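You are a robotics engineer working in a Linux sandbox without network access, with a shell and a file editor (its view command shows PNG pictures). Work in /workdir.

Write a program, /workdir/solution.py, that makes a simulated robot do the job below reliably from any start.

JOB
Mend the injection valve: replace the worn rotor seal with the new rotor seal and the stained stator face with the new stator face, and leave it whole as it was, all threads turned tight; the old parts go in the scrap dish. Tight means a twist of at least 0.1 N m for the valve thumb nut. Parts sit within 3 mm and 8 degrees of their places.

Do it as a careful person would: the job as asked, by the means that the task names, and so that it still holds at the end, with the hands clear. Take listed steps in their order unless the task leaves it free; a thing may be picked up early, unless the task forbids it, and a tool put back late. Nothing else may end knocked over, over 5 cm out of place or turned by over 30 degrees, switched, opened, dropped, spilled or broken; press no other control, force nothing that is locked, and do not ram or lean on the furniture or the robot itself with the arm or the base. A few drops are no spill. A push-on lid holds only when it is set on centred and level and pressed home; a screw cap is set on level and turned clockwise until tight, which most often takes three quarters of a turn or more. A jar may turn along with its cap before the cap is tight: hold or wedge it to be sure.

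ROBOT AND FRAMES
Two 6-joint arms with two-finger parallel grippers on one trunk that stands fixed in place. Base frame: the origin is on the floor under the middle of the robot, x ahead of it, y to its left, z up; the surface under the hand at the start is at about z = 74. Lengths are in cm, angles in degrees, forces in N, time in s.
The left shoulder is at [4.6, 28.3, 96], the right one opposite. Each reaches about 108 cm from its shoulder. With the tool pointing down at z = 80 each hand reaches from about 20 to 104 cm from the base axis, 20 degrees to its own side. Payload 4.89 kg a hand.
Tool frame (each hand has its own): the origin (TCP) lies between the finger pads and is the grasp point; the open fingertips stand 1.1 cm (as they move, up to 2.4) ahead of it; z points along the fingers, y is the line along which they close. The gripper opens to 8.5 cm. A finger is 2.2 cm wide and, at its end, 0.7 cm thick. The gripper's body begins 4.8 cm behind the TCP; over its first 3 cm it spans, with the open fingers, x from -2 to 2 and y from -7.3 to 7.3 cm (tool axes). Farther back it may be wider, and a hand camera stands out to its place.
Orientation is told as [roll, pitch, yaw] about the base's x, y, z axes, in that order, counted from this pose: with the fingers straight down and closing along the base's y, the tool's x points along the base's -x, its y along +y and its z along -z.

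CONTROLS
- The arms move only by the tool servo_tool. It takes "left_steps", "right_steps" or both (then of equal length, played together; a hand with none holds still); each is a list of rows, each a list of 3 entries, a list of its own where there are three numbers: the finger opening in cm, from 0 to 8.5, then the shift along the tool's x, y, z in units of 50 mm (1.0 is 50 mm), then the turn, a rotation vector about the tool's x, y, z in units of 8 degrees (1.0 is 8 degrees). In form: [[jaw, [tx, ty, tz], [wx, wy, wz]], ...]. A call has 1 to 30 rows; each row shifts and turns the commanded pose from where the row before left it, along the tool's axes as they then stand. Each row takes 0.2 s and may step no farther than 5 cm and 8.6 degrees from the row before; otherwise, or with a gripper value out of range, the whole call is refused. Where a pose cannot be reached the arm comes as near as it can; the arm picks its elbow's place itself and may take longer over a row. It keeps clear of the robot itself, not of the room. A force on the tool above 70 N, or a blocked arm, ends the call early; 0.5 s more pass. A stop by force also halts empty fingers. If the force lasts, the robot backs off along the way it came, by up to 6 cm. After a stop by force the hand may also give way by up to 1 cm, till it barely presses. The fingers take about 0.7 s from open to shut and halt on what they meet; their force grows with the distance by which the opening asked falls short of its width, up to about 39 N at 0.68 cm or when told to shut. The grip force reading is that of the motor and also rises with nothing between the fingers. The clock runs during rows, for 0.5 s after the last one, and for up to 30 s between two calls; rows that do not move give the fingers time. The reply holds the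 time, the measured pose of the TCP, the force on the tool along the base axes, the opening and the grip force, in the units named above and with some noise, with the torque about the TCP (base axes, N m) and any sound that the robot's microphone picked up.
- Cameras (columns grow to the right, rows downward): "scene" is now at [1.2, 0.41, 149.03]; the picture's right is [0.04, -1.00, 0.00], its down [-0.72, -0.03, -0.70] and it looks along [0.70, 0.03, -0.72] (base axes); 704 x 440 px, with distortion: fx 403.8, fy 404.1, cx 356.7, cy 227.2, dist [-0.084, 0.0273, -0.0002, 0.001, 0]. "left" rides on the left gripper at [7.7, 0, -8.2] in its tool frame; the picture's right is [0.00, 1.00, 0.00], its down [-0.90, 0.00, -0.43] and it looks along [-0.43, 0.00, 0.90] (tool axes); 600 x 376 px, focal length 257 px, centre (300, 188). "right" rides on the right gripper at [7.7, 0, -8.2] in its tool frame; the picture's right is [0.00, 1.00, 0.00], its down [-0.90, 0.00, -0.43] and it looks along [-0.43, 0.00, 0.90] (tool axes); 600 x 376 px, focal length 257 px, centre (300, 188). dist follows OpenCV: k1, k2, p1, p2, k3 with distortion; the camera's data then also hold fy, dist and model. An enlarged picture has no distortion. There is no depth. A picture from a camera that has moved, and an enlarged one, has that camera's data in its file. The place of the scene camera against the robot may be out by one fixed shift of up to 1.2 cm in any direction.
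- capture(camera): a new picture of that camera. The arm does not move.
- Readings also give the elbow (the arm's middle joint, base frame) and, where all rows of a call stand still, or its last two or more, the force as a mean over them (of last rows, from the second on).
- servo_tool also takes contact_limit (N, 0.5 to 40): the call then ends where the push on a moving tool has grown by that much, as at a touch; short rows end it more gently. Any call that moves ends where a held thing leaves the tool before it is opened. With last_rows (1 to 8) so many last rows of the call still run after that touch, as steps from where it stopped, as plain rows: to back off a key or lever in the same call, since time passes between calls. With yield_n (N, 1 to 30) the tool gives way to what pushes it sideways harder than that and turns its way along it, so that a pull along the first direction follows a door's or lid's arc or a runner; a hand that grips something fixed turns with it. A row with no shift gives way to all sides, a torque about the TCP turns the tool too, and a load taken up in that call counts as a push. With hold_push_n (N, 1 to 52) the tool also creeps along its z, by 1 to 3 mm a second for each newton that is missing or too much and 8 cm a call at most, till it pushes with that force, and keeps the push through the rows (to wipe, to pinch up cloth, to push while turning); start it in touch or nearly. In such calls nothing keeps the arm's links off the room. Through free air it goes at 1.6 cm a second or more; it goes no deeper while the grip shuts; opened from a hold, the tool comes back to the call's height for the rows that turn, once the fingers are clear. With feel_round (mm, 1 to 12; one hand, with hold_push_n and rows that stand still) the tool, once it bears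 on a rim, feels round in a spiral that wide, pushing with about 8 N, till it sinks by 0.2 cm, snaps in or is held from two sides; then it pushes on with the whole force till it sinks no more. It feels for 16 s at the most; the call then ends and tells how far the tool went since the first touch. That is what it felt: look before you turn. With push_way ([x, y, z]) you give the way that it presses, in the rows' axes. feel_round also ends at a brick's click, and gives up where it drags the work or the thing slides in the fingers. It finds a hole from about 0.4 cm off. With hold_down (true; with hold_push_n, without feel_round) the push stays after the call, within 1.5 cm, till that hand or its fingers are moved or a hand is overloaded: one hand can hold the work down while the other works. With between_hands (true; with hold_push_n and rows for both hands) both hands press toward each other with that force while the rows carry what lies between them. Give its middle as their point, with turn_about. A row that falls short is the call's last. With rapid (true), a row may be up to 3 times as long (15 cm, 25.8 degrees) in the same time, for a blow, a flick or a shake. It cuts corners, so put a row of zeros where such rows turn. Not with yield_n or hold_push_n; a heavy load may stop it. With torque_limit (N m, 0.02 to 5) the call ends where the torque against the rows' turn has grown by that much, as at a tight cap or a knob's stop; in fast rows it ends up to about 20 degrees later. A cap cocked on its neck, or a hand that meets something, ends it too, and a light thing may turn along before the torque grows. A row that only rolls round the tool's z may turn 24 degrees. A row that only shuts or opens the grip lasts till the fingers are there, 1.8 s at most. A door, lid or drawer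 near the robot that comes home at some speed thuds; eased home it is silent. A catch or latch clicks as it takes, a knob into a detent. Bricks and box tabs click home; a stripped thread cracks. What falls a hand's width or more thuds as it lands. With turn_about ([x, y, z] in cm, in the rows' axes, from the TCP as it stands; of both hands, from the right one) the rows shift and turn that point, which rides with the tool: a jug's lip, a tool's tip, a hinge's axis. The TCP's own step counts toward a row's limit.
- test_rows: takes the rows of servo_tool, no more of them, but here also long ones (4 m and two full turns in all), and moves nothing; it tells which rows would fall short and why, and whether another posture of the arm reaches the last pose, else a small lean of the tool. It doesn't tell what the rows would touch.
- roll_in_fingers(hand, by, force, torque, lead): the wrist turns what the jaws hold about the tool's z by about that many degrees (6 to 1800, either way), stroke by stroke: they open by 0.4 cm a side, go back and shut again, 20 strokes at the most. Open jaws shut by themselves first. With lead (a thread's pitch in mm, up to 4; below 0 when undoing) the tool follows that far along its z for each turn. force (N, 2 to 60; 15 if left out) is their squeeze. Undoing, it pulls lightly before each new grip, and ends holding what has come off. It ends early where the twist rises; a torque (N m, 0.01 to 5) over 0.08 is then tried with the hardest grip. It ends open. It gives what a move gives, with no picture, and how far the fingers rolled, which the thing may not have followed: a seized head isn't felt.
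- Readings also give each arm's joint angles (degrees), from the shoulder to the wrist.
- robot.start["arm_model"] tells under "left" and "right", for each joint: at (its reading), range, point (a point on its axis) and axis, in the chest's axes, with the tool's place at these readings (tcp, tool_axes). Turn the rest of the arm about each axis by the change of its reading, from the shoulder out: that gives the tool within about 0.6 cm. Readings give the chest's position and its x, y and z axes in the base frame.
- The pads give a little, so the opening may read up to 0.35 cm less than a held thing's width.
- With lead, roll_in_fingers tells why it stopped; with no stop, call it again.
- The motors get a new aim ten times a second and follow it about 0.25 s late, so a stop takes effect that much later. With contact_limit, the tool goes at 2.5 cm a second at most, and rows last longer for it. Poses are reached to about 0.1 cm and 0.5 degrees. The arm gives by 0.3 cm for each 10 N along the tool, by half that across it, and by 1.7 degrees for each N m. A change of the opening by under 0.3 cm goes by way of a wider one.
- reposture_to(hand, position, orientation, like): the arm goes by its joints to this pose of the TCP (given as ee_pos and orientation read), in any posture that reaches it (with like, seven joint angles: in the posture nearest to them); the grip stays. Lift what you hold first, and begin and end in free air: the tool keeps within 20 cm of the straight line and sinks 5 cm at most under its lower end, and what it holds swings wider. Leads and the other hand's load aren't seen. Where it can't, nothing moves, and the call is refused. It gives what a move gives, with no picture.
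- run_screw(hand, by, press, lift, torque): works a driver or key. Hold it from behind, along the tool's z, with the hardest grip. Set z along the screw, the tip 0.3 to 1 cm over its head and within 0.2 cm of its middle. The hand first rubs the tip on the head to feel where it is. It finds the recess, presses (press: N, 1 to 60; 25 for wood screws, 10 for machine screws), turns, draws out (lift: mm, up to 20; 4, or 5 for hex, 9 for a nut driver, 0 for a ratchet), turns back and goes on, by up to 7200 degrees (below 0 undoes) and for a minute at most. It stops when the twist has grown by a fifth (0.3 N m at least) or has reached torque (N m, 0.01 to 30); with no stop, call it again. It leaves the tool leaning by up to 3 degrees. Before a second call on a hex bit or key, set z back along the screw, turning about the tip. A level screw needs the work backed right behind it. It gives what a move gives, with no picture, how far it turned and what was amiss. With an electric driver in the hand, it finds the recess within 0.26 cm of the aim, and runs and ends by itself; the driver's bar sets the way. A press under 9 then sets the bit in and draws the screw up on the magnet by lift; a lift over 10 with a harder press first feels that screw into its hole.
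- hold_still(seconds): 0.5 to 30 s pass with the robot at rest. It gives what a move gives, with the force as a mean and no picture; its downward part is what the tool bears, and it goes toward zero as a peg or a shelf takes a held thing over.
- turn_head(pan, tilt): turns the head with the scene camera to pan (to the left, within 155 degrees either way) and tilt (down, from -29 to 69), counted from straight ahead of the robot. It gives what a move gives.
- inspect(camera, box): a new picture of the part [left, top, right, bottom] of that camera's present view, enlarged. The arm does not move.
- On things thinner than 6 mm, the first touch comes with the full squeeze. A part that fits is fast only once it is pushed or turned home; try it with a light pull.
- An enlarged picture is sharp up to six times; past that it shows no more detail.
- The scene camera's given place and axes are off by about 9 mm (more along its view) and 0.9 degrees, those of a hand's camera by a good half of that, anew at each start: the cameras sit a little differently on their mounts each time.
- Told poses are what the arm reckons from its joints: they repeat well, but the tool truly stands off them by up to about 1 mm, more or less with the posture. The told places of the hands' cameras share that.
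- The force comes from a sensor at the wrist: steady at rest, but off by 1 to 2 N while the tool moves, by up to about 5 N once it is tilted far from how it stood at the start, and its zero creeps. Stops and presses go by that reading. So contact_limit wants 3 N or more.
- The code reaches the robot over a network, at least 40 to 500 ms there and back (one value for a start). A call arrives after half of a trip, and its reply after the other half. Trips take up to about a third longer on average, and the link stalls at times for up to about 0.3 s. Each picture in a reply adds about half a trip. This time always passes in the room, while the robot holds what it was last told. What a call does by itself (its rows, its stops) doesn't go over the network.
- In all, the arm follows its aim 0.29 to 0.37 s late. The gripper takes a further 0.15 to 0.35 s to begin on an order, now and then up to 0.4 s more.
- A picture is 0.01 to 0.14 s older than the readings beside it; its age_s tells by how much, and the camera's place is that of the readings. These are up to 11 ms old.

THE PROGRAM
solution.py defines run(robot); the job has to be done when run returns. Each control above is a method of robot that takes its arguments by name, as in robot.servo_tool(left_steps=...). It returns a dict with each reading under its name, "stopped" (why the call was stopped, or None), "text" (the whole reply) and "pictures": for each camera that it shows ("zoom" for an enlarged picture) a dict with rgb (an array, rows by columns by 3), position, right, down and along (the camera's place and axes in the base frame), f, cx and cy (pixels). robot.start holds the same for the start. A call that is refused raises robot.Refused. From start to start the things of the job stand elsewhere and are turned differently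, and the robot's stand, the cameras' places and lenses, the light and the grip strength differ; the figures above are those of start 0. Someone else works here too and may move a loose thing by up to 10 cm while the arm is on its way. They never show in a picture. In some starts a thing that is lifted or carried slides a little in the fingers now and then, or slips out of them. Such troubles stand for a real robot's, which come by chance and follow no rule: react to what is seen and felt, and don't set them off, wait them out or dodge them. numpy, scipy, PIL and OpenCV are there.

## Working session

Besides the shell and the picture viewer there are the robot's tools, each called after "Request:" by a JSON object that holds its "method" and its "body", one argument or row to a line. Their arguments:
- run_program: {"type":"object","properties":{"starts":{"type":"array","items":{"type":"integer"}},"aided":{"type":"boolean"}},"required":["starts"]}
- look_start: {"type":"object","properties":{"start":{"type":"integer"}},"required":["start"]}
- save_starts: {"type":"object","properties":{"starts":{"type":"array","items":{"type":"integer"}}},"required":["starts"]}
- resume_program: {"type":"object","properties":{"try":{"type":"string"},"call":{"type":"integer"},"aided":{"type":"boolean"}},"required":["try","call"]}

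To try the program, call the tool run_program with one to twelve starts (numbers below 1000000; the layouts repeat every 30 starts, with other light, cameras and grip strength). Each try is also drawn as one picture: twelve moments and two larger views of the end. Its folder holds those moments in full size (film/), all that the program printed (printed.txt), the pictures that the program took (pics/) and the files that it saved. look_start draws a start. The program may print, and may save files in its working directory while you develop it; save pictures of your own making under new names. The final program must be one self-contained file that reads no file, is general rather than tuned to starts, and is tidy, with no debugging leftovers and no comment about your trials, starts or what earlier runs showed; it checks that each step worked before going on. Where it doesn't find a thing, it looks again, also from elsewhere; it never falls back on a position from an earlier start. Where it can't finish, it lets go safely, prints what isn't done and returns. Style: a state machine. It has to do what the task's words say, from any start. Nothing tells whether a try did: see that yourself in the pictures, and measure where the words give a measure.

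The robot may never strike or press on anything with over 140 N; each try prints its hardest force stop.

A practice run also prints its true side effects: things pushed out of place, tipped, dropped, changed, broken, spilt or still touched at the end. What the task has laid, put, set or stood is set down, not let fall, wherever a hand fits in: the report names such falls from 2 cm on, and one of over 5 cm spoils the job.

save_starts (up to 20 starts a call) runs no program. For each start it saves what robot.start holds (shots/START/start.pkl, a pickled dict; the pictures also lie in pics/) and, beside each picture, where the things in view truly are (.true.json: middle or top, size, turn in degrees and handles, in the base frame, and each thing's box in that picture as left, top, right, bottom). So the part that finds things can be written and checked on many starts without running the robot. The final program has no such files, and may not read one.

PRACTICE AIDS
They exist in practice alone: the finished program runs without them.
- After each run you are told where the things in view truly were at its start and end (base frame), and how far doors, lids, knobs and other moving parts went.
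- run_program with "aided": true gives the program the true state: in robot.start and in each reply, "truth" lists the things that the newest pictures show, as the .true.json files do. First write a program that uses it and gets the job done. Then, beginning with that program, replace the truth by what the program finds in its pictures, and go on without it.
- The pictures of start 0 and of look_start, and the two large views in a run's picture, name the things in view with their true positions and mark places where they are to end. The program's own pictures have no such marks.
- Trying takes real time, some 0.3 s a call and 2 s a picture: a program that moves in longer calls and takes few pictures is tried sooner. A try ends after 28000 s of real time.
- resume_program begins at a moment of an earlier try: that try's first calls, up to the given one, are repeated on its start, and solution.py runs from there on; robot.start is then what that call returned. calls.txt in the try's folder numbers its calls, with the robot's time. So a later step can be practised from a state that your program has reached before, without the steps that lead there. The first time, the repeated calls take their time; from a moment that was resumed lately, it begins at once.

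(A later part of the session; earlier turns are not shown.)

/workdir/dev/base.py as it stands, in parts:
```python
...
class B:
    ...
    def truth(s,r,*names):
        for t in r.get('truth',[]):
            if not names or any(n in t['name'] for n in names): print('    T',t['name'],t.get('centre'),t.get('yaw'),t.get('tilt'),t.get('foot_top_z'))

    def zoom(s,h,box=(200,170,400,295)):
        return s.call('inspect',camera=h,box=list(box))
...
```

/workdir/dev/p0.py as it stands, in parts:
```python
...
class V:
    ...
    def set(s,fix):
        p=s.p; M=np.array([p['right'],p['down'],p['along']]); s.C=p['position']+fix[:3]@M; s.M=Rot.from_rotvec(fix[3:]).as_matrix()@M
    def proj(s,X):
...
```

```bash
cd /workdir; mkdir -p src; cat > src/a_head.py <<'EOF'
"""Mend the injection valve: take it apart, swap rotor seal and stator face, build it up again.

Lengths are in cm, angles in degrees, forces in N, all in the robot's base frame.
"""
from dataclasses import dataclass, field

import cv2
import numpy as np
from scipy.optimize import least_squares
from scipy.spatial.transform import Rotation

UP = np.array([0.0, 0.0, 1.0])


def turn(axis, degrees):
    return Rotation.from_rotvec(np.radians(degrees) * np.asarray(axis, float)).as_matrix()


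def heading(degrees):
    """Level unit vector(s) at this angle from the base's x."""
    a = np.radians(degrees)
    return np.stack([np.cos(a), np.sin(a), np.zeros_like(a)], -1)


def bearing(vector):
    return float(np.degrees(np.arctan2(vector[1], vector[0])))


def wrap(degrees, period=360.0):
    return (degrees + period / 2) % period - period / 2


def at_height(point, z):
    return np.array([point[0], point[1], z], float)


def apart(a, b):
    """Level distance between two points."""
    return float(np.hypot(a[0] - b[0], a[1] - b[1]))


@dataclass
class Pose:
    p: np.ndarray
    R: np.ndarray

    def __matmul__(self, other):
        return Pose(self.p + self.R @ other.p, self.R @ other.R)

    def inverse(self):
        return Pose(-self.R.T @ self.p, self.R.T)

    def place(self, points):
        return self.p + np.asarray(points) @ self.R.T

    @property
    def spin(self):
        return bearing(self.R[:, 0])

    @property
    def tilt(self):
        return float(np.degrees(np.arccos(np.clip(self.R[2, 2], -1, 1))))


def upright(point, spin=0.0):
    return Pose(np.array(point, float), turn(UP, spin))


EOF
cat > src/c_vision.py <<'EOF'
# ---------------------------------------------------------------- seeing

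class View:
    """A picture with its camera; `fix` corrects the told mount (shift and turn in camera axes)."""

    def __init__(self, picture, fix=None):
        self.picture = picture
        self.image = picture["rgb"].astype(np.float32)
        self.focal = np.array([picture["f"], picture.get("fy", picture["f"])], float)
        self.middle = np.array([picture["cx"], picture["cy"]], float)
        self.dist = np.array(picture.get("dist", np.zeros(5)), float)
        self.correct(np.zeros(6) if fix is None else fix)

    def correct(self, fix):
        told = np.array([self.picture[k] for k in ("right", "down", "along")], float)
        self.eye = np.array(self.picture["position"], float) + fix[:3] @ told
        self.axes = Rotation.from_rotvec(fix[3:]).as_matrix() @ told

    def project(self, points):
        local = (points - self.eye) @ self.axes.T
        flat = local[..., :2] / np.maximum(local[..., 2:], 1e-3)
        if self.dist.any():
            r2 = np.minimum((flat ** 2).sum(-1, keepdims=True), 2.0)
            flat = flat * (1 + r2 * (self.dist[0] + r2 * self.dist[1]))
        return flat * self.focal + self.middle

    def rays(self, pixels):
        flat = (np.asarray(pixels, float) - self.middle) / self.focal
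        if self.dist.any():
            bent = flat
            for _ in range(5):
                r2 = (flat ** 2).sum(-1, keepdims=True)
                flat = bent / (1 + r2 * (self.dist[0] + r2 * self.dist[1]))
        return np.concatenate([flat, np.ones(flat.shape[:-1] + (1,))], -1) @ self.axes

    def on_level(self, pixels, z):
        rays = self.rays(pixels)
        return self.eye + rays * (z - self.eye[2]) / rays[..., 2:]

    def shows(self, points, margin=2):
        pixels = self.project(points)
        size = np.array(self.image.shape[1::-1])
        return ((pixels > margin) & (pixels < size - margin)).all(-1)

    def colours(self, points):
        """Colours at a two-dimensional array of points."""
        pixels = (self.project(points) - 0.5).astype(np.float32)
        return cv2.remap(self.image, pixels[..., 0], pixels[..., 1], cv2.INTER_LINEAR,
                         borderMode=cv2.BORDER_REPLICATE)

    def pixel_size(self, point):
        return float(np.linalg.norm(point - self.eye) / self.focal[0])

    def flattened(self, plane, half, step):
        """The picture redrawn on the xy plane of a pose, and the point of each new pixel."""
        half = np.broadcast_to(half, 2)
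        x, y = np.meshgrid(*(np.arange(-h, h + step / 2, step) for h in half))
        points = plane.place(np.stack([x, y, np.zeros_like(x)], -1))
        return self.colours(points), points


def ring_scores(image, radius):
    """For each pixel, the share of a circle round it (radius in pixels) that lies on an edge."""
    smooth = cv2.GaussianBlur(np.sqrt(image + 8), (0, 0), 1.0)
    gx = cv2.Sobel(smooth, cv2.CV_32F, 1, 0, scale=1 / 8)
    gy = cv2.Sobel(smooth, cv2.CV_32F, 0, 1, scale=1 / 8)
    power = (gx * gx + gy * gy).mean(2) + 0.09 ** 2
    n = int(radius + 3)
    x, y = np.meshgrid(np.arange(-n, n + 1.0), np.arange(-n, n + 1.0))
    ring = np.exp(-0.5 * ((np.hypot(x, y) - radius) / 0.8) ** 2)
    ring /= ring.sum()
    twice = 2 * np.arctan2(y, x)
    return (cv2.filter2D((gx * gx - gy * gy).mean(2) / power, -1, ring * np.cos(twice))
            + cv2.filter2D((2 * gx * gy).mean(2) / power, -1, ring * np.sin(twice)))


def peaks(scores, spacing, count):
    scores = scores.copy()
    for _ in range(count):
        row, column = np.unravel_index(scores.argmax(), scores.shape)
        yield (row, column), float(scores[row, column])
        cv2.circle(scores, (int(column), int(row)), int(spacing), -9.0, -1)


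def read_spin(view, shape, pose):
    """The pose turned so that the shape's dark marks fall on dark places, and how dark they are."""
    if not shape.marks:
        return pose, 0.0
    angles = np.arange(0, 360, 2.0)
    radii = shape.mark_circle + shape.mark_size * np.linspace(-0.6, 0.6, 5)
    points = pose.place(radii[:, None, None] * heading(angles))
    light = np.log(view.colours(points).mean(2) + 5)
    light = light.min(0) if shape.thin_marks else light.mean(0)
    wide = np.concatenate([light] * 3)[None].astype(np.float32)
    around = cv2.morphologyEx(wide, cv2.MORPH_CLOSE, np.ones((1, 45), np.uint8))[0, 180:360]
    dark = np.minimum(around - light, 0.5)
    pattern = np.zeros(180)
    for mark in shape.marks:
        pattern[np.abs(wrap(angles - mark)) <= shape.mark_span / 2] = 1
    pattern = pattern / pattern.sum() - (1 - pattern) / (1 - pattern).sum()
    match = np.array([dark @ np.roll(pattern, k) for k in range(int(shape.period / 2))])
    k = int(match.argmax())
    before, after = match[k - 1], match[(k + 1) % len(match)]
    k += 0.5 * (after - before) / max(2 * match[k] - before - after, 1e-6)
    return Pose(pose.p, pose.R @ turn(UP, wrap(2 * k, shape.period))), float(match.max())


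def find_edges(view, shape, pose, reach):
    """Pixels of the edges nearest to the shape's circles, with the circle of each."""
    pixels, owners, asked = [], [], 0
    blur = max(view.pixel_size(pose.p), 0.012)
    for circle in shape.circles:
        x, y, z, radius, dark_inside, _ = circle
        span = min(reach, 0.6 * radius) + blur
        offsets = np.linspace(-span, span, 33)
        count = int(np.clip(40 * np.sqrt(radius), 16, 72))
        outward = heading(np.arange(3 * count) * 120.0 / count)
        grid = [x, y, z] + outward[:, None] * (radius + offsets)[None, :, None]
        strip = view.colours(pose.place(grid)).reshape(count, 3, 33, 3).mean(1)
        strip = cv2.GaussianBlur(np.sqrt(strip + 8), (0, 0), sigmaX=blur * 16 / span, sigmaY=0.01)
        slope = np.gradient(strip, axis=1) * 16 / span * blur
        strength = slope.mean(2) if dark_inside else np.sqrt((slope ** 2).mean(2))
        crest = (strength[:, 1:-1] >= strength[:, :-2]) & (strength[:, 1:-1] > strength[:, 2:])
        liked = crest * strength[:, 1:-1] * np.exp(-(offsets[1:-1] / span) ** 2)
        best, rows = liked.argmax(1) + 1, np.arange(count)
        a, b, c = (strength[rows, best + k] for k in (-1, 0, 1))
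        shift = offsets[best] + span / 16 * 0.5 * (c - a) / np.maximum(2 * b - a - c, 1e-6)
        points = pose.place([x, y, z] + outward[1::3] * (radius + shift)[:, None])
        good = (liked.max(1) > 0.04) & view.shows(points)
        pixels.append(view.project(points[good]))
        owners.append(np.tile(circle, (good.sum(), 1)))
        asked += count
    return np.concatenate(pixels), np.concatenate(owners), asked


def edge_misses(view, pixels, owners, pose):
    """How far each edge pixel lies from its circle, in the circle's plane."""
    eye, rays = (view.eye - pose.p) @ pose.R, view.rays(pixels) @ pose.R
    points = eye + rays * ((owners[:, 2] - eye[2]) / rays[:, 2])[:, None]
    return np.linalg.norm(points[:, :2] - owners[:, :2], axis=1) - owners[:, 3]


def nudged(pose, change):
    return Pose(pose.p + change[:3], Rotation.from_rotvec(change[3:] / 3).as_matrix() @ pose.R)


def fit_shape(view, shape, pose, freedoms):
    """Fit the shape's circles to the picture, moving it along the given six-vectors only.

    Returns the pose and the share of its circles that was seen.
    """
    freedoms = np.array(freedoms, float)
    grain = max(0.6 * view.pixel_size(pose.p), 0.012)
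    share = 0.0
    for reach in (0.25, 0.14, 0.07, 0.05):
        pixels, owners, asked = find_edges(view, shape, pose, reach)
        if len(pixels) < 12:
            return pose, 0.0

        def misses(x, start=pose):
            miss = edge_misses(view, pixels, owners, nudged(start, x @ freedoms))
            return np.concatenate([miss * owners[:, 5], 0.02 * x])

        fit = least_squares(misses, np.zeros(len(freedoms)), loss="cauchy",
                            f_scale=max(grain, reach / 6), max_nfev=25)
        pose = nudged(pose, fit.x @ freedoms)
        share = np.sum(np.abs(edge_misses(view, pixels, owners, pose)) < 2.5 * grain) / asked
    return pose, float(share)


SLIDE = np.eye(6)[[0, 1, 5]]
LEVEL = np.eye(6)[[0, 1, 2, 5]]
LOOSE = np.eye(6)


def spot(view, shape, guess, half, rises=(0.0,), freedoms=SLIDE):
    """Search round a guessed pose, in its plane and at some rises over it, for the shape's top.

    Returns (pose, share seen, darkness of the marks) of the likeliest places, best first.
    """
    step = max(shape.top_radius / 30, 0.04, 0.8 * view.pixel_size(guess.p))
    border = int(shape.top_radius / step)
    found = []
    for rise in rises:
        plane = Pose(guess.p + rise * guess.R[:, 2], guess.R)
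        image, points = view.flattened(plane, np.add(half, shape.top_radius), step)
        inner = np.s_[border:-border, border:-border]
        scores = ring_scores(image, shape.top_radius / step)[inner]
        scores[~view.shows(points[inner])] = -1
        for pixel, score in peaks(scores, 0.3 * border, 4):
            pose, dark = read_spin(view, shape, Pose(points[inner][pixel], guess.R))
            found.append((score + dark, pose))
    fits = []
    for _, pose in sorted(found, key=lambda item: -item[0])[:3]:
        pose, share = fit_shape(view, shape, pose, freedoms)
        turned, dark = read_spin(view, shape, pose)
        fits.append((turned if shape.thin_marks else pose, share, dark))
    return sorted(fits, key=lambda fit: -(fit[1] + fit[2]))


def calibrate(views, shape, poses):
    """The camera's true mount and the pose of a level shape, from several views of it."""
    edges = [find_edges(view, shape, pose, 0.05)[:2] for view, pose in zip(views, poses)]
    start = upright(np.mean([pose.p for pose in poses], 0), poses[0].spin)
    turned = [turn(UP, shape.period * round((pose.spin - start.spin) / shape.period)) for pose in poses]

    def misses(x):
        pose = nudged(start, x[6:] @ LEVEL)
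        parts = [0.01 * x[:3], 0.5 * x[3:6]]
        for view, (pixels, owners), half_turn in zip(views, edges, turned):
            view.correct(x[:6])
            parts.append(edge_misses(view, pixels, owners, Pose(pose.p, pose.R @ half_turn)) * owners[:, 5])
        return np.concatenate(parts)

    x = np.zeros(10)
    for scale in (0.3, 0.08, 0.02):
        fit = least_squares(misses, x, loss="cauchy", f_scale=scale, x_scale=[1] * 3 + [0.05] * 3 + [1] * 4)
        x = fit.x
    return x[:6], nudged(start, x[6:] @ LEVEL), float(np.median(np.abs(fit.fun)))


EOF
cat > src/b_shapes.py <<'EOF'
# ---------------------------------------------------------------- the parts

@dataclass
class Shape:
    """A round part. Its frame is the middle of its top, z up, x through the stud holes."""
    radius: float
    height: float
    circles: list          # x, y, z, radius, dark inside, weight; the top's rim comes first
    marks: tuple = ()      # angles of the dark marks on the top
    mark_circle: float = 0.0
    mark_size: float = 0.0
    mark_span: float = 0.0
    thin_marks: bool = False
    period: float = 360.0

    @property
    def top_radius(self):
        return self.circles[0][3]


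def dark_circles(angles, distance, radius, weight=1.0):
    return [(*(distance * heading(a)), radius, 1, weight) for a in angles]


STUD_OFFSET = 2.1
PORTS = (60, 90, 120, 240, 270, 300)
STATOR = Shape(2.9, 1.9, [(0, 0, 0, 2.87, 0, 0.5)] + dark_circles(PORTS, 2.0, 0.36),
               PORTS, 2.0, 0.3, 18, period=180)
EOF
cat > dev/u.py <<'EOF'
import json, glob, pickle, time
exec(''.join(open(f).read() for f in sorted(glob.glob('/workdir/src/[a-c]_*.py'))))
def load(f):
    d=json.load(open(f.replace('.png','.json'))); d={k:(np.array(v) if isinstance(v,list) else v) for k,v in d.items()}
    d['rgb']=cv2.imread(f)[:,:,::-1].copy(); return d
def tile(ims,cols,out='/tmp/m.png'):
    h=max(i.shape[0] for i in ims); w=max(i.shape[1] for i in ims); M=np.zeros((h*((len(ims)+cols-1)//cols),w*cols,3),np.uint8)
    for k,i in enumerate(ims): M[k//cols*h:k//cols*h+i.shape[0],k%cols*w:k%cols*w+i.shape[1]]=np.clip(i,0,255)
    cv2.imwrite(out,M[:,:,::-1])
def draw(v,shape,pose,im=None,col=(255,0,255)):
    im=np.ascontiguousarray(v.image.astype(np.uint8)) if im is None else im
    for x,y,z,r,_,_ in shape.circles:
        for u in v.project(pose.place([x,y,z]+r*heading(np.arange(0,360,10.)))): cv2.circle(im,(int(u[0]),int(u[1])),1,col,-1)
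    return im
EOF
cat > dev/g2.py <<'EOF'
exec(open('dev/u.py').read())
FIX={}
for s in (0,1,4,7,8,10,12):
    if s==0: T={'valve stator':{'centre':[76.5,0,84.5]}}; sets={'left':['runs/003_start0/pics/004_zoom.png','runs/006_start0/pics/093_zoom.png','runs/006_start0/pics/095_zoom.png','runs/006_start0/pics/100_zoom.png']}
    else:
        T=pickle.load(open(f'runs/007_start{s}/truth.pkl','rb')); z=sorted(glob.glob(f'runs/007_start{s}/pics/*zoom.png'))
        sets={'left':z[2:6],'right':z[-4:]}
    c=np.array(T['valve stator']['centre']); c[2]=85.5
    for h,fs in sets.items():
        t=time.time()
        vs=[View(load(f)) for f in fs]; r=[spot(v,STATOR,upright(c,90),2.5,np.arange(-1.6,1.7,.4),LOOSE)[0] for v in vs]
        fix,pose,m=calibrate(vs,STATOR,[a[0] for a in r])
        dz=85.5-pose.p[2]; told=np.array([vs[0].picture[k] for k in ('right','down','along')]); fix[:3]+=told@UP*dz; FIX[s,h]=fix
        print(s,h,np.round(fix[:3],2),np.round(np.degrees(fix[3:]),2),'err',np.round(pose.p-c,3),'yaw %.2f med %.4f'%(wrap(pose.spin-90,180),m),np.round([a[1] for a in r],2),np.round([a[2] for a in r],2),'%.1fs'%(time.time()-t))
pickle.dump(FIX,open('dev/fix.pkl','wb'))
EOF
python3 dev/g2.py
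```

```text
0 left [-0.13  0.17  1.59] [0.48 0.42 0.18] err [ 0.007  0.048 -0.081] yaw -0.12 med 0.0051 [0.95 1.   1.   0.97] [0.34 0.36 0.39 0.39] 1.2s
1 left [-0.21  0.19  0.33] [-0.09 -0.63 -0.52] err [ 9.300e-02  1.200e-02 -1.601e+01] yaw -0.02 med 0.0065 [0.61 0.91 0.97 0.84] [0.28 0.29 0.31 0.27] 1.0s
1 right [ 0.73 -0.67 -0.12] [ 0.6   1.85 -3.92] err [-0.073  0.124 -1.63 ] yaw -4.05 med 0.0054 [0.64 0.93 0.97 0.9 ] [0.22 0.25 0.28 0.36] 1.0s
4 left [0.05 0.29 0.98] [ 0.77 -0.07 -0.32] err [-0.053 -0.048 -0.804] yaw -0.48 med 0.0058 [0.58 0.92 0.96 0.88] [0.23 0.28 0.32 0.29] 1.0s
4 right [ 0.51 -0.42 -0.49] [ 0.03  1.68 -2.25] err [ 0.03  0.09 -3.48] yaw -3.02 med 0.0073 [0.63 0.92 0.97 0.82] [0.25 0.26 0.28 0.24] 1.1s
7 left [ 0.21  0.22 -0.11] [ 0.06 -0.19 -0.42] err [ 0.024 -0.07  -0.69 ] yaw -0.05 med 0.0050 [0.69 0.91 0.97 0.91] [0.28 0.24 0.32 0.3 ] 1.0s
7 right [-0.13  0.1   0.28] [0.13 0.19 0.2 ] err [ 0.09  -0.034 -1.498] yaw -0.05 med 0.0060 [0.64 0.9  0.96 0.83] [0.25 0.27 0.3  0.29] 1.0s
8 left [0.24 0.37 0.07] [-0.39  0.63 -0.07] err [-0.034 -0.037  5.066] yaw -0.38 med 0.0050 [0.69 0.91 0.97 0.85] [0.28 0.25 0.33 0.3 ] 1.0s
8 right [0.27 0.21 1.14] [ 0.46  1.47 -3.64] err [ 1.010e-01 -1.000e-03 -1.539e+00] yaw -3.66 med 0.0046 [0.57 0.91 0.96 0.83] [0.23 0.26 0.29 0.31] 1.0s
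10 left [-0.16 -0.45  0.28] [0.04 0.27 0.79] err [-0.102  0.079 15.236] yaw 1.44 med 0.0120 [0.43 0.91 0.97 0.88] [0.13 0.26 0.31 0.32] 1.0s
10 right [-0.33 -0.33 -0.84] [ 0.04  0.05 -1.14] err [-0.099 -0.085  0.326] yaw -1.21 med 0.0100 [0.62 0.93 0.98 0.78] [0.27 0.24 0.28 0.23] 1.1s
12 left [-1.03 -0.11  1.47] [-0.02 -3.83  7.82] err [-0.012 -0.122 -5.299] yaw 8.13 med 0.0106 [0.47 0.92 0.97 0.76] [0.17 0.25 0.32 0.24] 1.0s
12 right [-1.13  7.89  0.87] [ -25.01   16.77 -110.76] err [  0.043  -0.229 -20.134] yaw 73.92 med 0.1221 [0.59 0.87 0.97 0.7 ] [0.15 0.27 0.28 0.23] 1.3s
```

```bash
cd /workdir; cat > dev/g3.py <<'EOF'
exec(open('dev/u.py').read())
ims=[]
for s in (1,8,10,12):
    T=pickle.load(open(f'runs/007_start{s}/truth.pkl','rb')); z=sorted(glob.glob(f'runs/007_start{s}/pics/*zoom.png'))
    c=np.array(T['valve stator']['centre']); c[2]=85.5
    v=View(load(z[-4])); r=spot(v,STATOR,upright(c,90),2.5,np.arange(-1.6,1.7,.4),LOOSE)[0]
    print(np.round(r[0].p-c,2),r[0].tilt,r[0].spin); ims.append(draw(v,STATOR,r[0]))
tile(ims,2)
EOF
python3 dev/g3.py
```

```text
[ 0.27  0.   -1.25] 4.921224036148477 178.69872077405293
[-0.88  0.13 -0.68] 8.44792575998746 -179.03526782320324
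[-0.11 -0.01 -1.07] 4.780457915662891 175.31276387863574
[-2.2  -1.01 -1.5 ] 5.37455174333682 131.94782988490732
```

View /tmp/m.png

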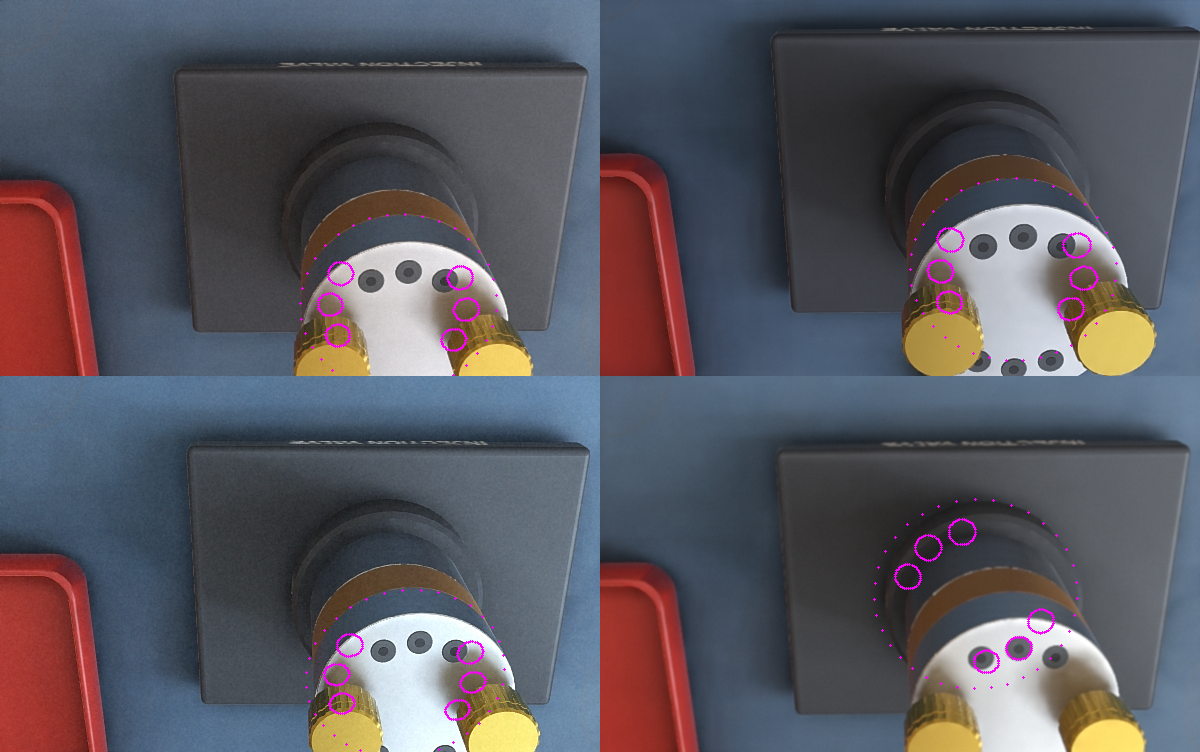

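```bash
cd /workdir; python3 - <<'EOF'
s=open('src/c_vision.py').read()
s=s.replace("(liked.max(1) > 0.04)","(liked.max(1) > 0.13)")
a=s.index("def calibrate(")
s=s[:a]+'''def calibrate(views, shape, poses, z):
    """The camera's true mount, and the pose of a level shape at height z, from several views."""
    edges = [find_edges(view, shape, pose, 0.05)[:2] for view, pose in zip(views, poses)]
    start = upright(at_height(np.mean([pose.p for pose in poses], 0), z), poses[0].spin)
    turned = [turn(UP, shape.period * round((pose.spin - start.spin) / shape.period)) for pose in poses]

    def misses(x):
        pose = nudged(start, x[6:] @ SLIDE)
        parts = [0.01 * x[:3], 1.0 * x[3:6]]
        for view, (pixels, owners), half_turn in zip(views, edges, turned):
            view.correct(x[:6])
            parts.append(edge_misses(view, pixels, owners, Pose(pose.p, pose.R @ half_turn)) * owners[:, 5])
        return np.concatenate(parts)

    x = np.zeros(9)
    for scale in (1.0, 0.1, 0.02):
        fit = least_squares(misses, x, loss="cauchy", f_scale=scale, x_scale=[1] * 3 + [0.05] * 3 + [1] * 3)
        x = fit.x
    return x[:6], nudged(start, x[6:] @ SLIDE), float(np.median(np.abs(fit.fun)))


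'''
open('src/c_vision.py','w').write(s)
EOF
cat > dev/g2.py <<'EOF'
exec(open('dev/u.py').read())
FIX={}
for s in (0,1,4,7,8,10,12):
    if s==0: T={'valve stator':{'centre':[76.5,0,84.5]}}; sets={'left':['runs/003_start0/pics/003_left.png','runs/003_start0/pics/008_left.png','runs/003_start0/pics/004_zoom.png','runs/006_start0/pics/093_zoom.png','runs/006_start0/pics/095_zoom.png','runs/006_start0/pics/100_zoom.png']}
    else:
        T=pickle.load(open(f'runs/007_start{s}/truth.pkl','rb')); z=sorted(glob.glob(f'runs/007_start{s}/pics/*zoom.png'))
        sets={'left':sorted(glob.glob(f'runs/007_start{s}/pics/*left.png'))[2:3]+z[3:6],'right':sorted(glob.glob(f'runs/007_start{s}/pics/*right.png'))[2:3]+z[-3:]}
    c=np.array(T['valve stator']['centre']); c[2]=85.5
    for h,fs in sets.items():
        t=time.time()
        vs=[View(load(f)) for f in fs]; r=[spot(v,STATOR,upright(c,90),2.5,np.arange(-2,2.1,.5),LOOSE)[0] for v in vs]
        fix,pose,m=calibrate(vs,STATOR,[a[0] for a in r],85.5)
        FIX[s,h]=fix
        print(s,h,np.round(fix[:3],2),np.round(np.degrees(fix[3:]),2),'err',np.round(pose.p-c,3)[:2],'yaw %.2f med %.4f'%(wrap(pose.spin-90,180),m),np.round([a[1] for a in r],2),np.round([a[2] for a in r],2))
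pickle.dump(FIX,open('dev/fix.pkl','wb'))
ims=[]
def o(f,key,c,half):
    v=View(load(f),FIX[key]); im,_=v.flattened(upright(c),half,half/200); im=np.clip(im*(200/np.percentile(im,97)),0,255).astype(np.uint8).copy()
    for k in np.arange(-3,3.1,.5):
        u=int(200+k/half*200); cv2.line(im,(u,196),(u,204),(255,0,255),1); cv2.line(im,(196,u),(204,u),(255,0,255),1)
    ims.append(im)
for s in (1,10):
    T=pickle.load(open(f'runs/007_start{s}/truth.pkl','rb')); z=sorted(glob.glob(f'runs/007_start{s}/pics/*zoom.png'))
    o(z[6],(s,'left'),at_height(T['new rotor seal']['centre'],75.9),2); o(z[7],(s,'left'),at_height(T['new stator face']['centre'],76.6),3.3)
    o(z[3],(s,'left'),at_height(T['valve thumb nut']['centre'],87.4),1.5); print(T['new rotor seal']['yaw'],T['new stator face']['yaw'])
P='runs/006_start0/pics/%s_zoom.png'
o(P%129,(0,'left'),[76.5,0,82.9],2); o(P%110,(0,'left'),[76.5,0,83.6],3.3); o(P%146,(0,'left'),[76.5,0,81.6],3.3)
o(P%146,(0,'left'),[76.5,0,82.3],1); o(P%129,(0,'left'),[76.5,2.1,86.9],1); o(P%102,(0,'left'),[76.5,0,90.48],3.3)
tile(ims,3)
EOF
python3 dev/g2.py
```

```text
0 left [-0.12  0.18  1.59] [0.46 0.45 0.01] err [0.005 0.058] yaw -0.29 med 0.0065 [0.94 0.96 0.93 1.   1.   0.98] [0.33 0.32 0.34 0.36 0.39 0.39]
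1 left [-0.13  0.18  0.32] [-0.15 -0.48 -0.06] err [0.088 0.048] yaw 0.39 med 0.0086 [0.9  0.91 0.97 0.84] [0.28 0.29 0.31 0.27]
1 right [ 0.16 -0.64 -0.16] [ 0.39  0.19 -0.  ] err [-0.077  0.118] yaw 0.24 med 0.0058 [0.9  0.9  0.96 0.89] [0.26 0.25 0.28 0.36]
4 left [0.02 0.3  0.97] [ 0.74 -0.17 -0.17] err [-0.056 -0.048] yaw -0.28 med 0.0059 [0.9  0.91 0.96 0.88] [0.26 0.28 0.32 0.29]
4 right [ 0.1  -0.4  -0.48] [0.   0.47 0.75] err [0.027 0.083] yaw 0.22 med 0.0081 [0.9  0.9  0.96 0.82] [0.25 0.26 0.28 0.24]
7 left [ 0.2   0.21 -0.12] [ 0.09 -0.25 -0.29] err [ 0.026 -0.07 ] yaw 0.11 med 0.0056 [0.9  0.9  0.96 0.9 ] [0.25 0.24 0.32 0.3 ]
7 right [-0.18  0.07  0.3 ] [ 0.28 -0.03  0.46] err [ 0.093 -0.034] yaw 0.24 med 0.0068 [0.91 0.9  0.97 0.82] [0.26 0.27 0.3  0.29]
8 left [0.3  0.32 0.09] [-0.2   0.82 -0.33] err [-0.036 -0.046] yaw -0.65 med 0.0077 [0.9  0.9  0.97 0.85] [0.27 0.25 0.33 0.3 ]
8 right [-0.25  0.17  1.15] [ 0.57 -0.35 -0.02] err [ 0.098 -0.005] yaw 0.36 med 0.0057 [0.89 0.91 0.96 0.83] [0.25 0.26 0.29 0.31]
10 left [-0.03 -0.45  0.29] [ 0.09  0.61 -0.59] err [-0.049  0.034] yaw -0.04 med 0.0103 [0.89 0.91 0.97 0.89] [0.25 0.26 0.31 0.32]
10 right [-0.48 -0.4  -0.81] [ 0.29 -0.43 -0.68] err [-0.099 -0.086] yaw -0.65 med 0.0076 [0.89 0.9  0.98 0.7 ] [0.23 0.24 0.28 0.23]
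12 left [ 0.06 -0.18  1.46] [ 0.05 -0.2   0.19] err [-0.039 -0.097] yaw -0.26 med 0.0094 [0.89 0.9  0.96 0.72] [0.24 0.25 0.32 0.24]
12 right [-0.45 -0.48  0.16] [-0.01 -0.96 -0.19] err [ 0.064 -0.082] yaw 0.26 med 0.0108 [0.9  0.88 0.97 0.65] [0.22 0.27 0.28 0.23]
-35.0 -43.0
-11.0 103.0
```

View /tmp/m.png

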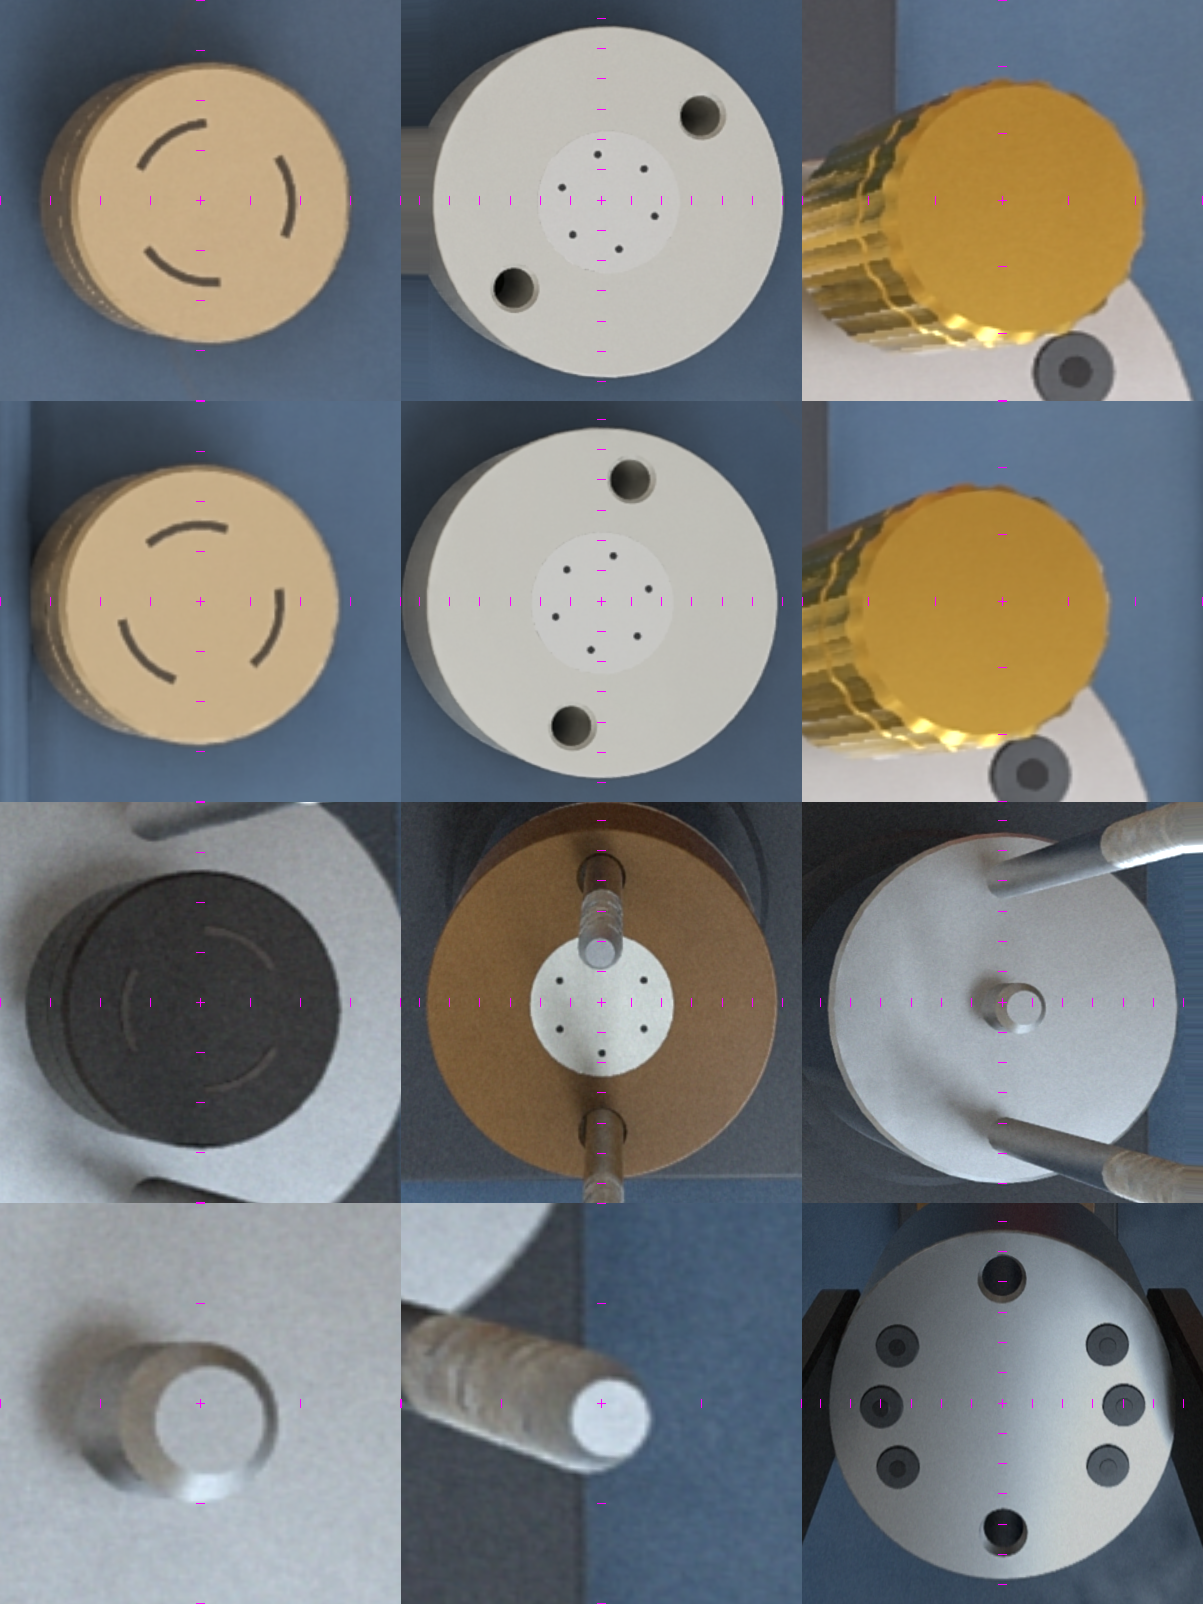

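```bash
cd /workdir
cat > dev/col.py <<'EOF'
exec(open('dev/u.py').read())
import collections
S=collections.defaultdict(list)
for s in range(15):
    st=pickle.load(open(f'shots/{s}/start.pkl','rb'))
    for c in ('scene','left','right'):
        T={t['name']:t for t in json.load(open(f'shots/{s}/pics/000_{c}.true.json'))['things']}
        im=st['pictures'][c]['rgb'].astype(float)+2; ch=np.log(im[...,[0,2]]/im[...,[1]])
        m=(ch[...,1]-ch[...,0]>0.4)&(im[...,1]>35)
        if m.sum()<2000: continue
        tray=np.median(im[m],0); S['tray_abs'].append([*np.log(tray[[0,2]]/tray[1]),np.log(tray[1])])
        for n,t in T.items():
            if 'box' not in t or n not in('new rotor seal','new stator face','valve thumb nut'): continue
            l,tp,r,b=t['box']; p=im[max(tp,0):b,max(l,0):r].reshape(-1,3)
            if len(p)<60: continue
            k=p[:,0] if 'nut' not in n else p[:,0]-p[:,2]
            q=np.median(p[k>=np.percentile(k,80)],0)
            if q[0]<60: continue
            S[n].append([*np.log(q[[0,2]]/q[1]),np.log(q[1]/tray[1])]); q=q/tray; S[n+' rel'].append([*np.log(q[[0,2]]/q[1]),np.log(q[1])])
        m=(ch[...,0]>0.8)
        if m.sum()>200: q=np.median(im[m],0); S['dish'].append([*np.log(q[[0,2]]/q[1]),np.log(q[1]/tray[1])])
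np.set_printoptions(precision=2,suppress=True)
for k,v in S.items(): v=np.array(v); print(k,len(v),'min',np.percentile(v,3,0),'med',np.median(v,0),'max',np.percentile(v,97,0))
im=load('runs/006_start0/pics/110_zoom.png')['rgb'].astype(float)+2
for n,(x,y) in dict(brown=(240,220),brownside=(310,88),plate=(420,60),tray=(520,200)).items(): q=im[y-3:y+3,x-3:x+3].mean((0,1)); print(n,q,np.log(q[[0,2]]/q[1]))
im=load('runs/006_start0/pics/129_zoom.png')['rgb'].astype(float)+2
for n,(x,y) in dict(oldseal=(315,215),body=(315,100)).items(): q=im[y-3:y+3,x-3:x+3].mean((0,1)); print(n,q,np.log(q[[0,2]]/q[1]))
# leaflet lean and plate/collar heights
FIX=pickle.load(open('dev/fix.pkl','rb'))
v=View(load('runs/003_start0/pics/003_left.png'),FIX[0,'left'])
print('leaflet foot',v.on_level(np.array([[200,246.],[400,248]]),74))
v=View(load('runs/002_start0/pics/001_zoom.png')); print('top',v.on_level(np.array([[59,37.],[628,47]]),100.5))
v=View(load('runs/002_start0/pics/006_zoom.png')); print('nut tops', v.on_level(np.array([[290,95.],[411,99]]),87.4))
for z in (75.8,76.1,76.4): print(z,'plate', v.on_level(np.array([[156,225.],[538,238],[137,420],[546,432]]),z)[:,:2].ravel())
EOF
python3 dev/col.py
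```

```text
tray_abs 41 min [-0.33  0.15  4.34] med [-0.25  0.21  4.52] max [-0.22  0.25  4.83]
new rotor seal 38 min [ 0.03 -0.29  0.16] med [ 0.11 -0.22  0.56] max [ 0.16 -0.09  0.81]
new rotor seal rel 38 min [ 0.28 -0.5   0.16] med [ 0.36 -0.4   0.56] max [ 0.48 -0.3   0.81]
new stator face 40 min [-0.05 -0.05  0.42] med [-0.02 -0.02  0.86] max [0.03 0.01 1.04]
new stator face rel 40 min [ 0.2  -0.25  0.42] med [ 0.23 -0.21  0.86] max [ 0.36 -0.18  1.04]
valve thumb nut 33 min [ 0.02 -0.92 -0.46] med [ 0.22 -0.68  0.03] max [ 0.49 -0.33  0.94]
valve thumb nut rel 33 min [ 0.23 -1.17 -0.46] med [ 0.49 -0.88  0.03] max [ 0.71 -0.55  0.94]
dish 38 min [ 0.97 -0.18 -1.35] med [ 1.14 -0.1  -0.83] max [ 1.25 -0.02 -0.58]
brown [102.78  81.86  61.81] [ 0.23 -0.28]
brownside [51.86 33.33 21.44] [ 0.44 -0.44]
plate [31.22 32.14 34.25] [-0.03  0.06]
tray [58.94 76.17 95.14] [-0.26  0.22]
oldseal [45.28 44.92 46.31] [0.01 0.03]
body [133.5  141.33 147.83] [-0.06  0.04]
leaflet foot [[ 91.95 -11.88  74.  ]
 [ 92.22  15.15  74.  ]]
top [[108.93  20.06 100.5 ]
 [109.02 -23.04 100.5 ]]
nut tops [[77.59  2.6  87.4 ]
 [77.54 -1.71 87.4 ]]
75.8 plate [83.47  8.11 83.33 -7.23 72.48  8.07 72.5  -7.22]
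76.1 plate [83.13  8.08 82.99 -7.2  72.19  8.04 72.21 -7.19]
76.4 plate [82.79  8.05 82.65 -7.17 71.9   8.   71.91 -7.16]
```

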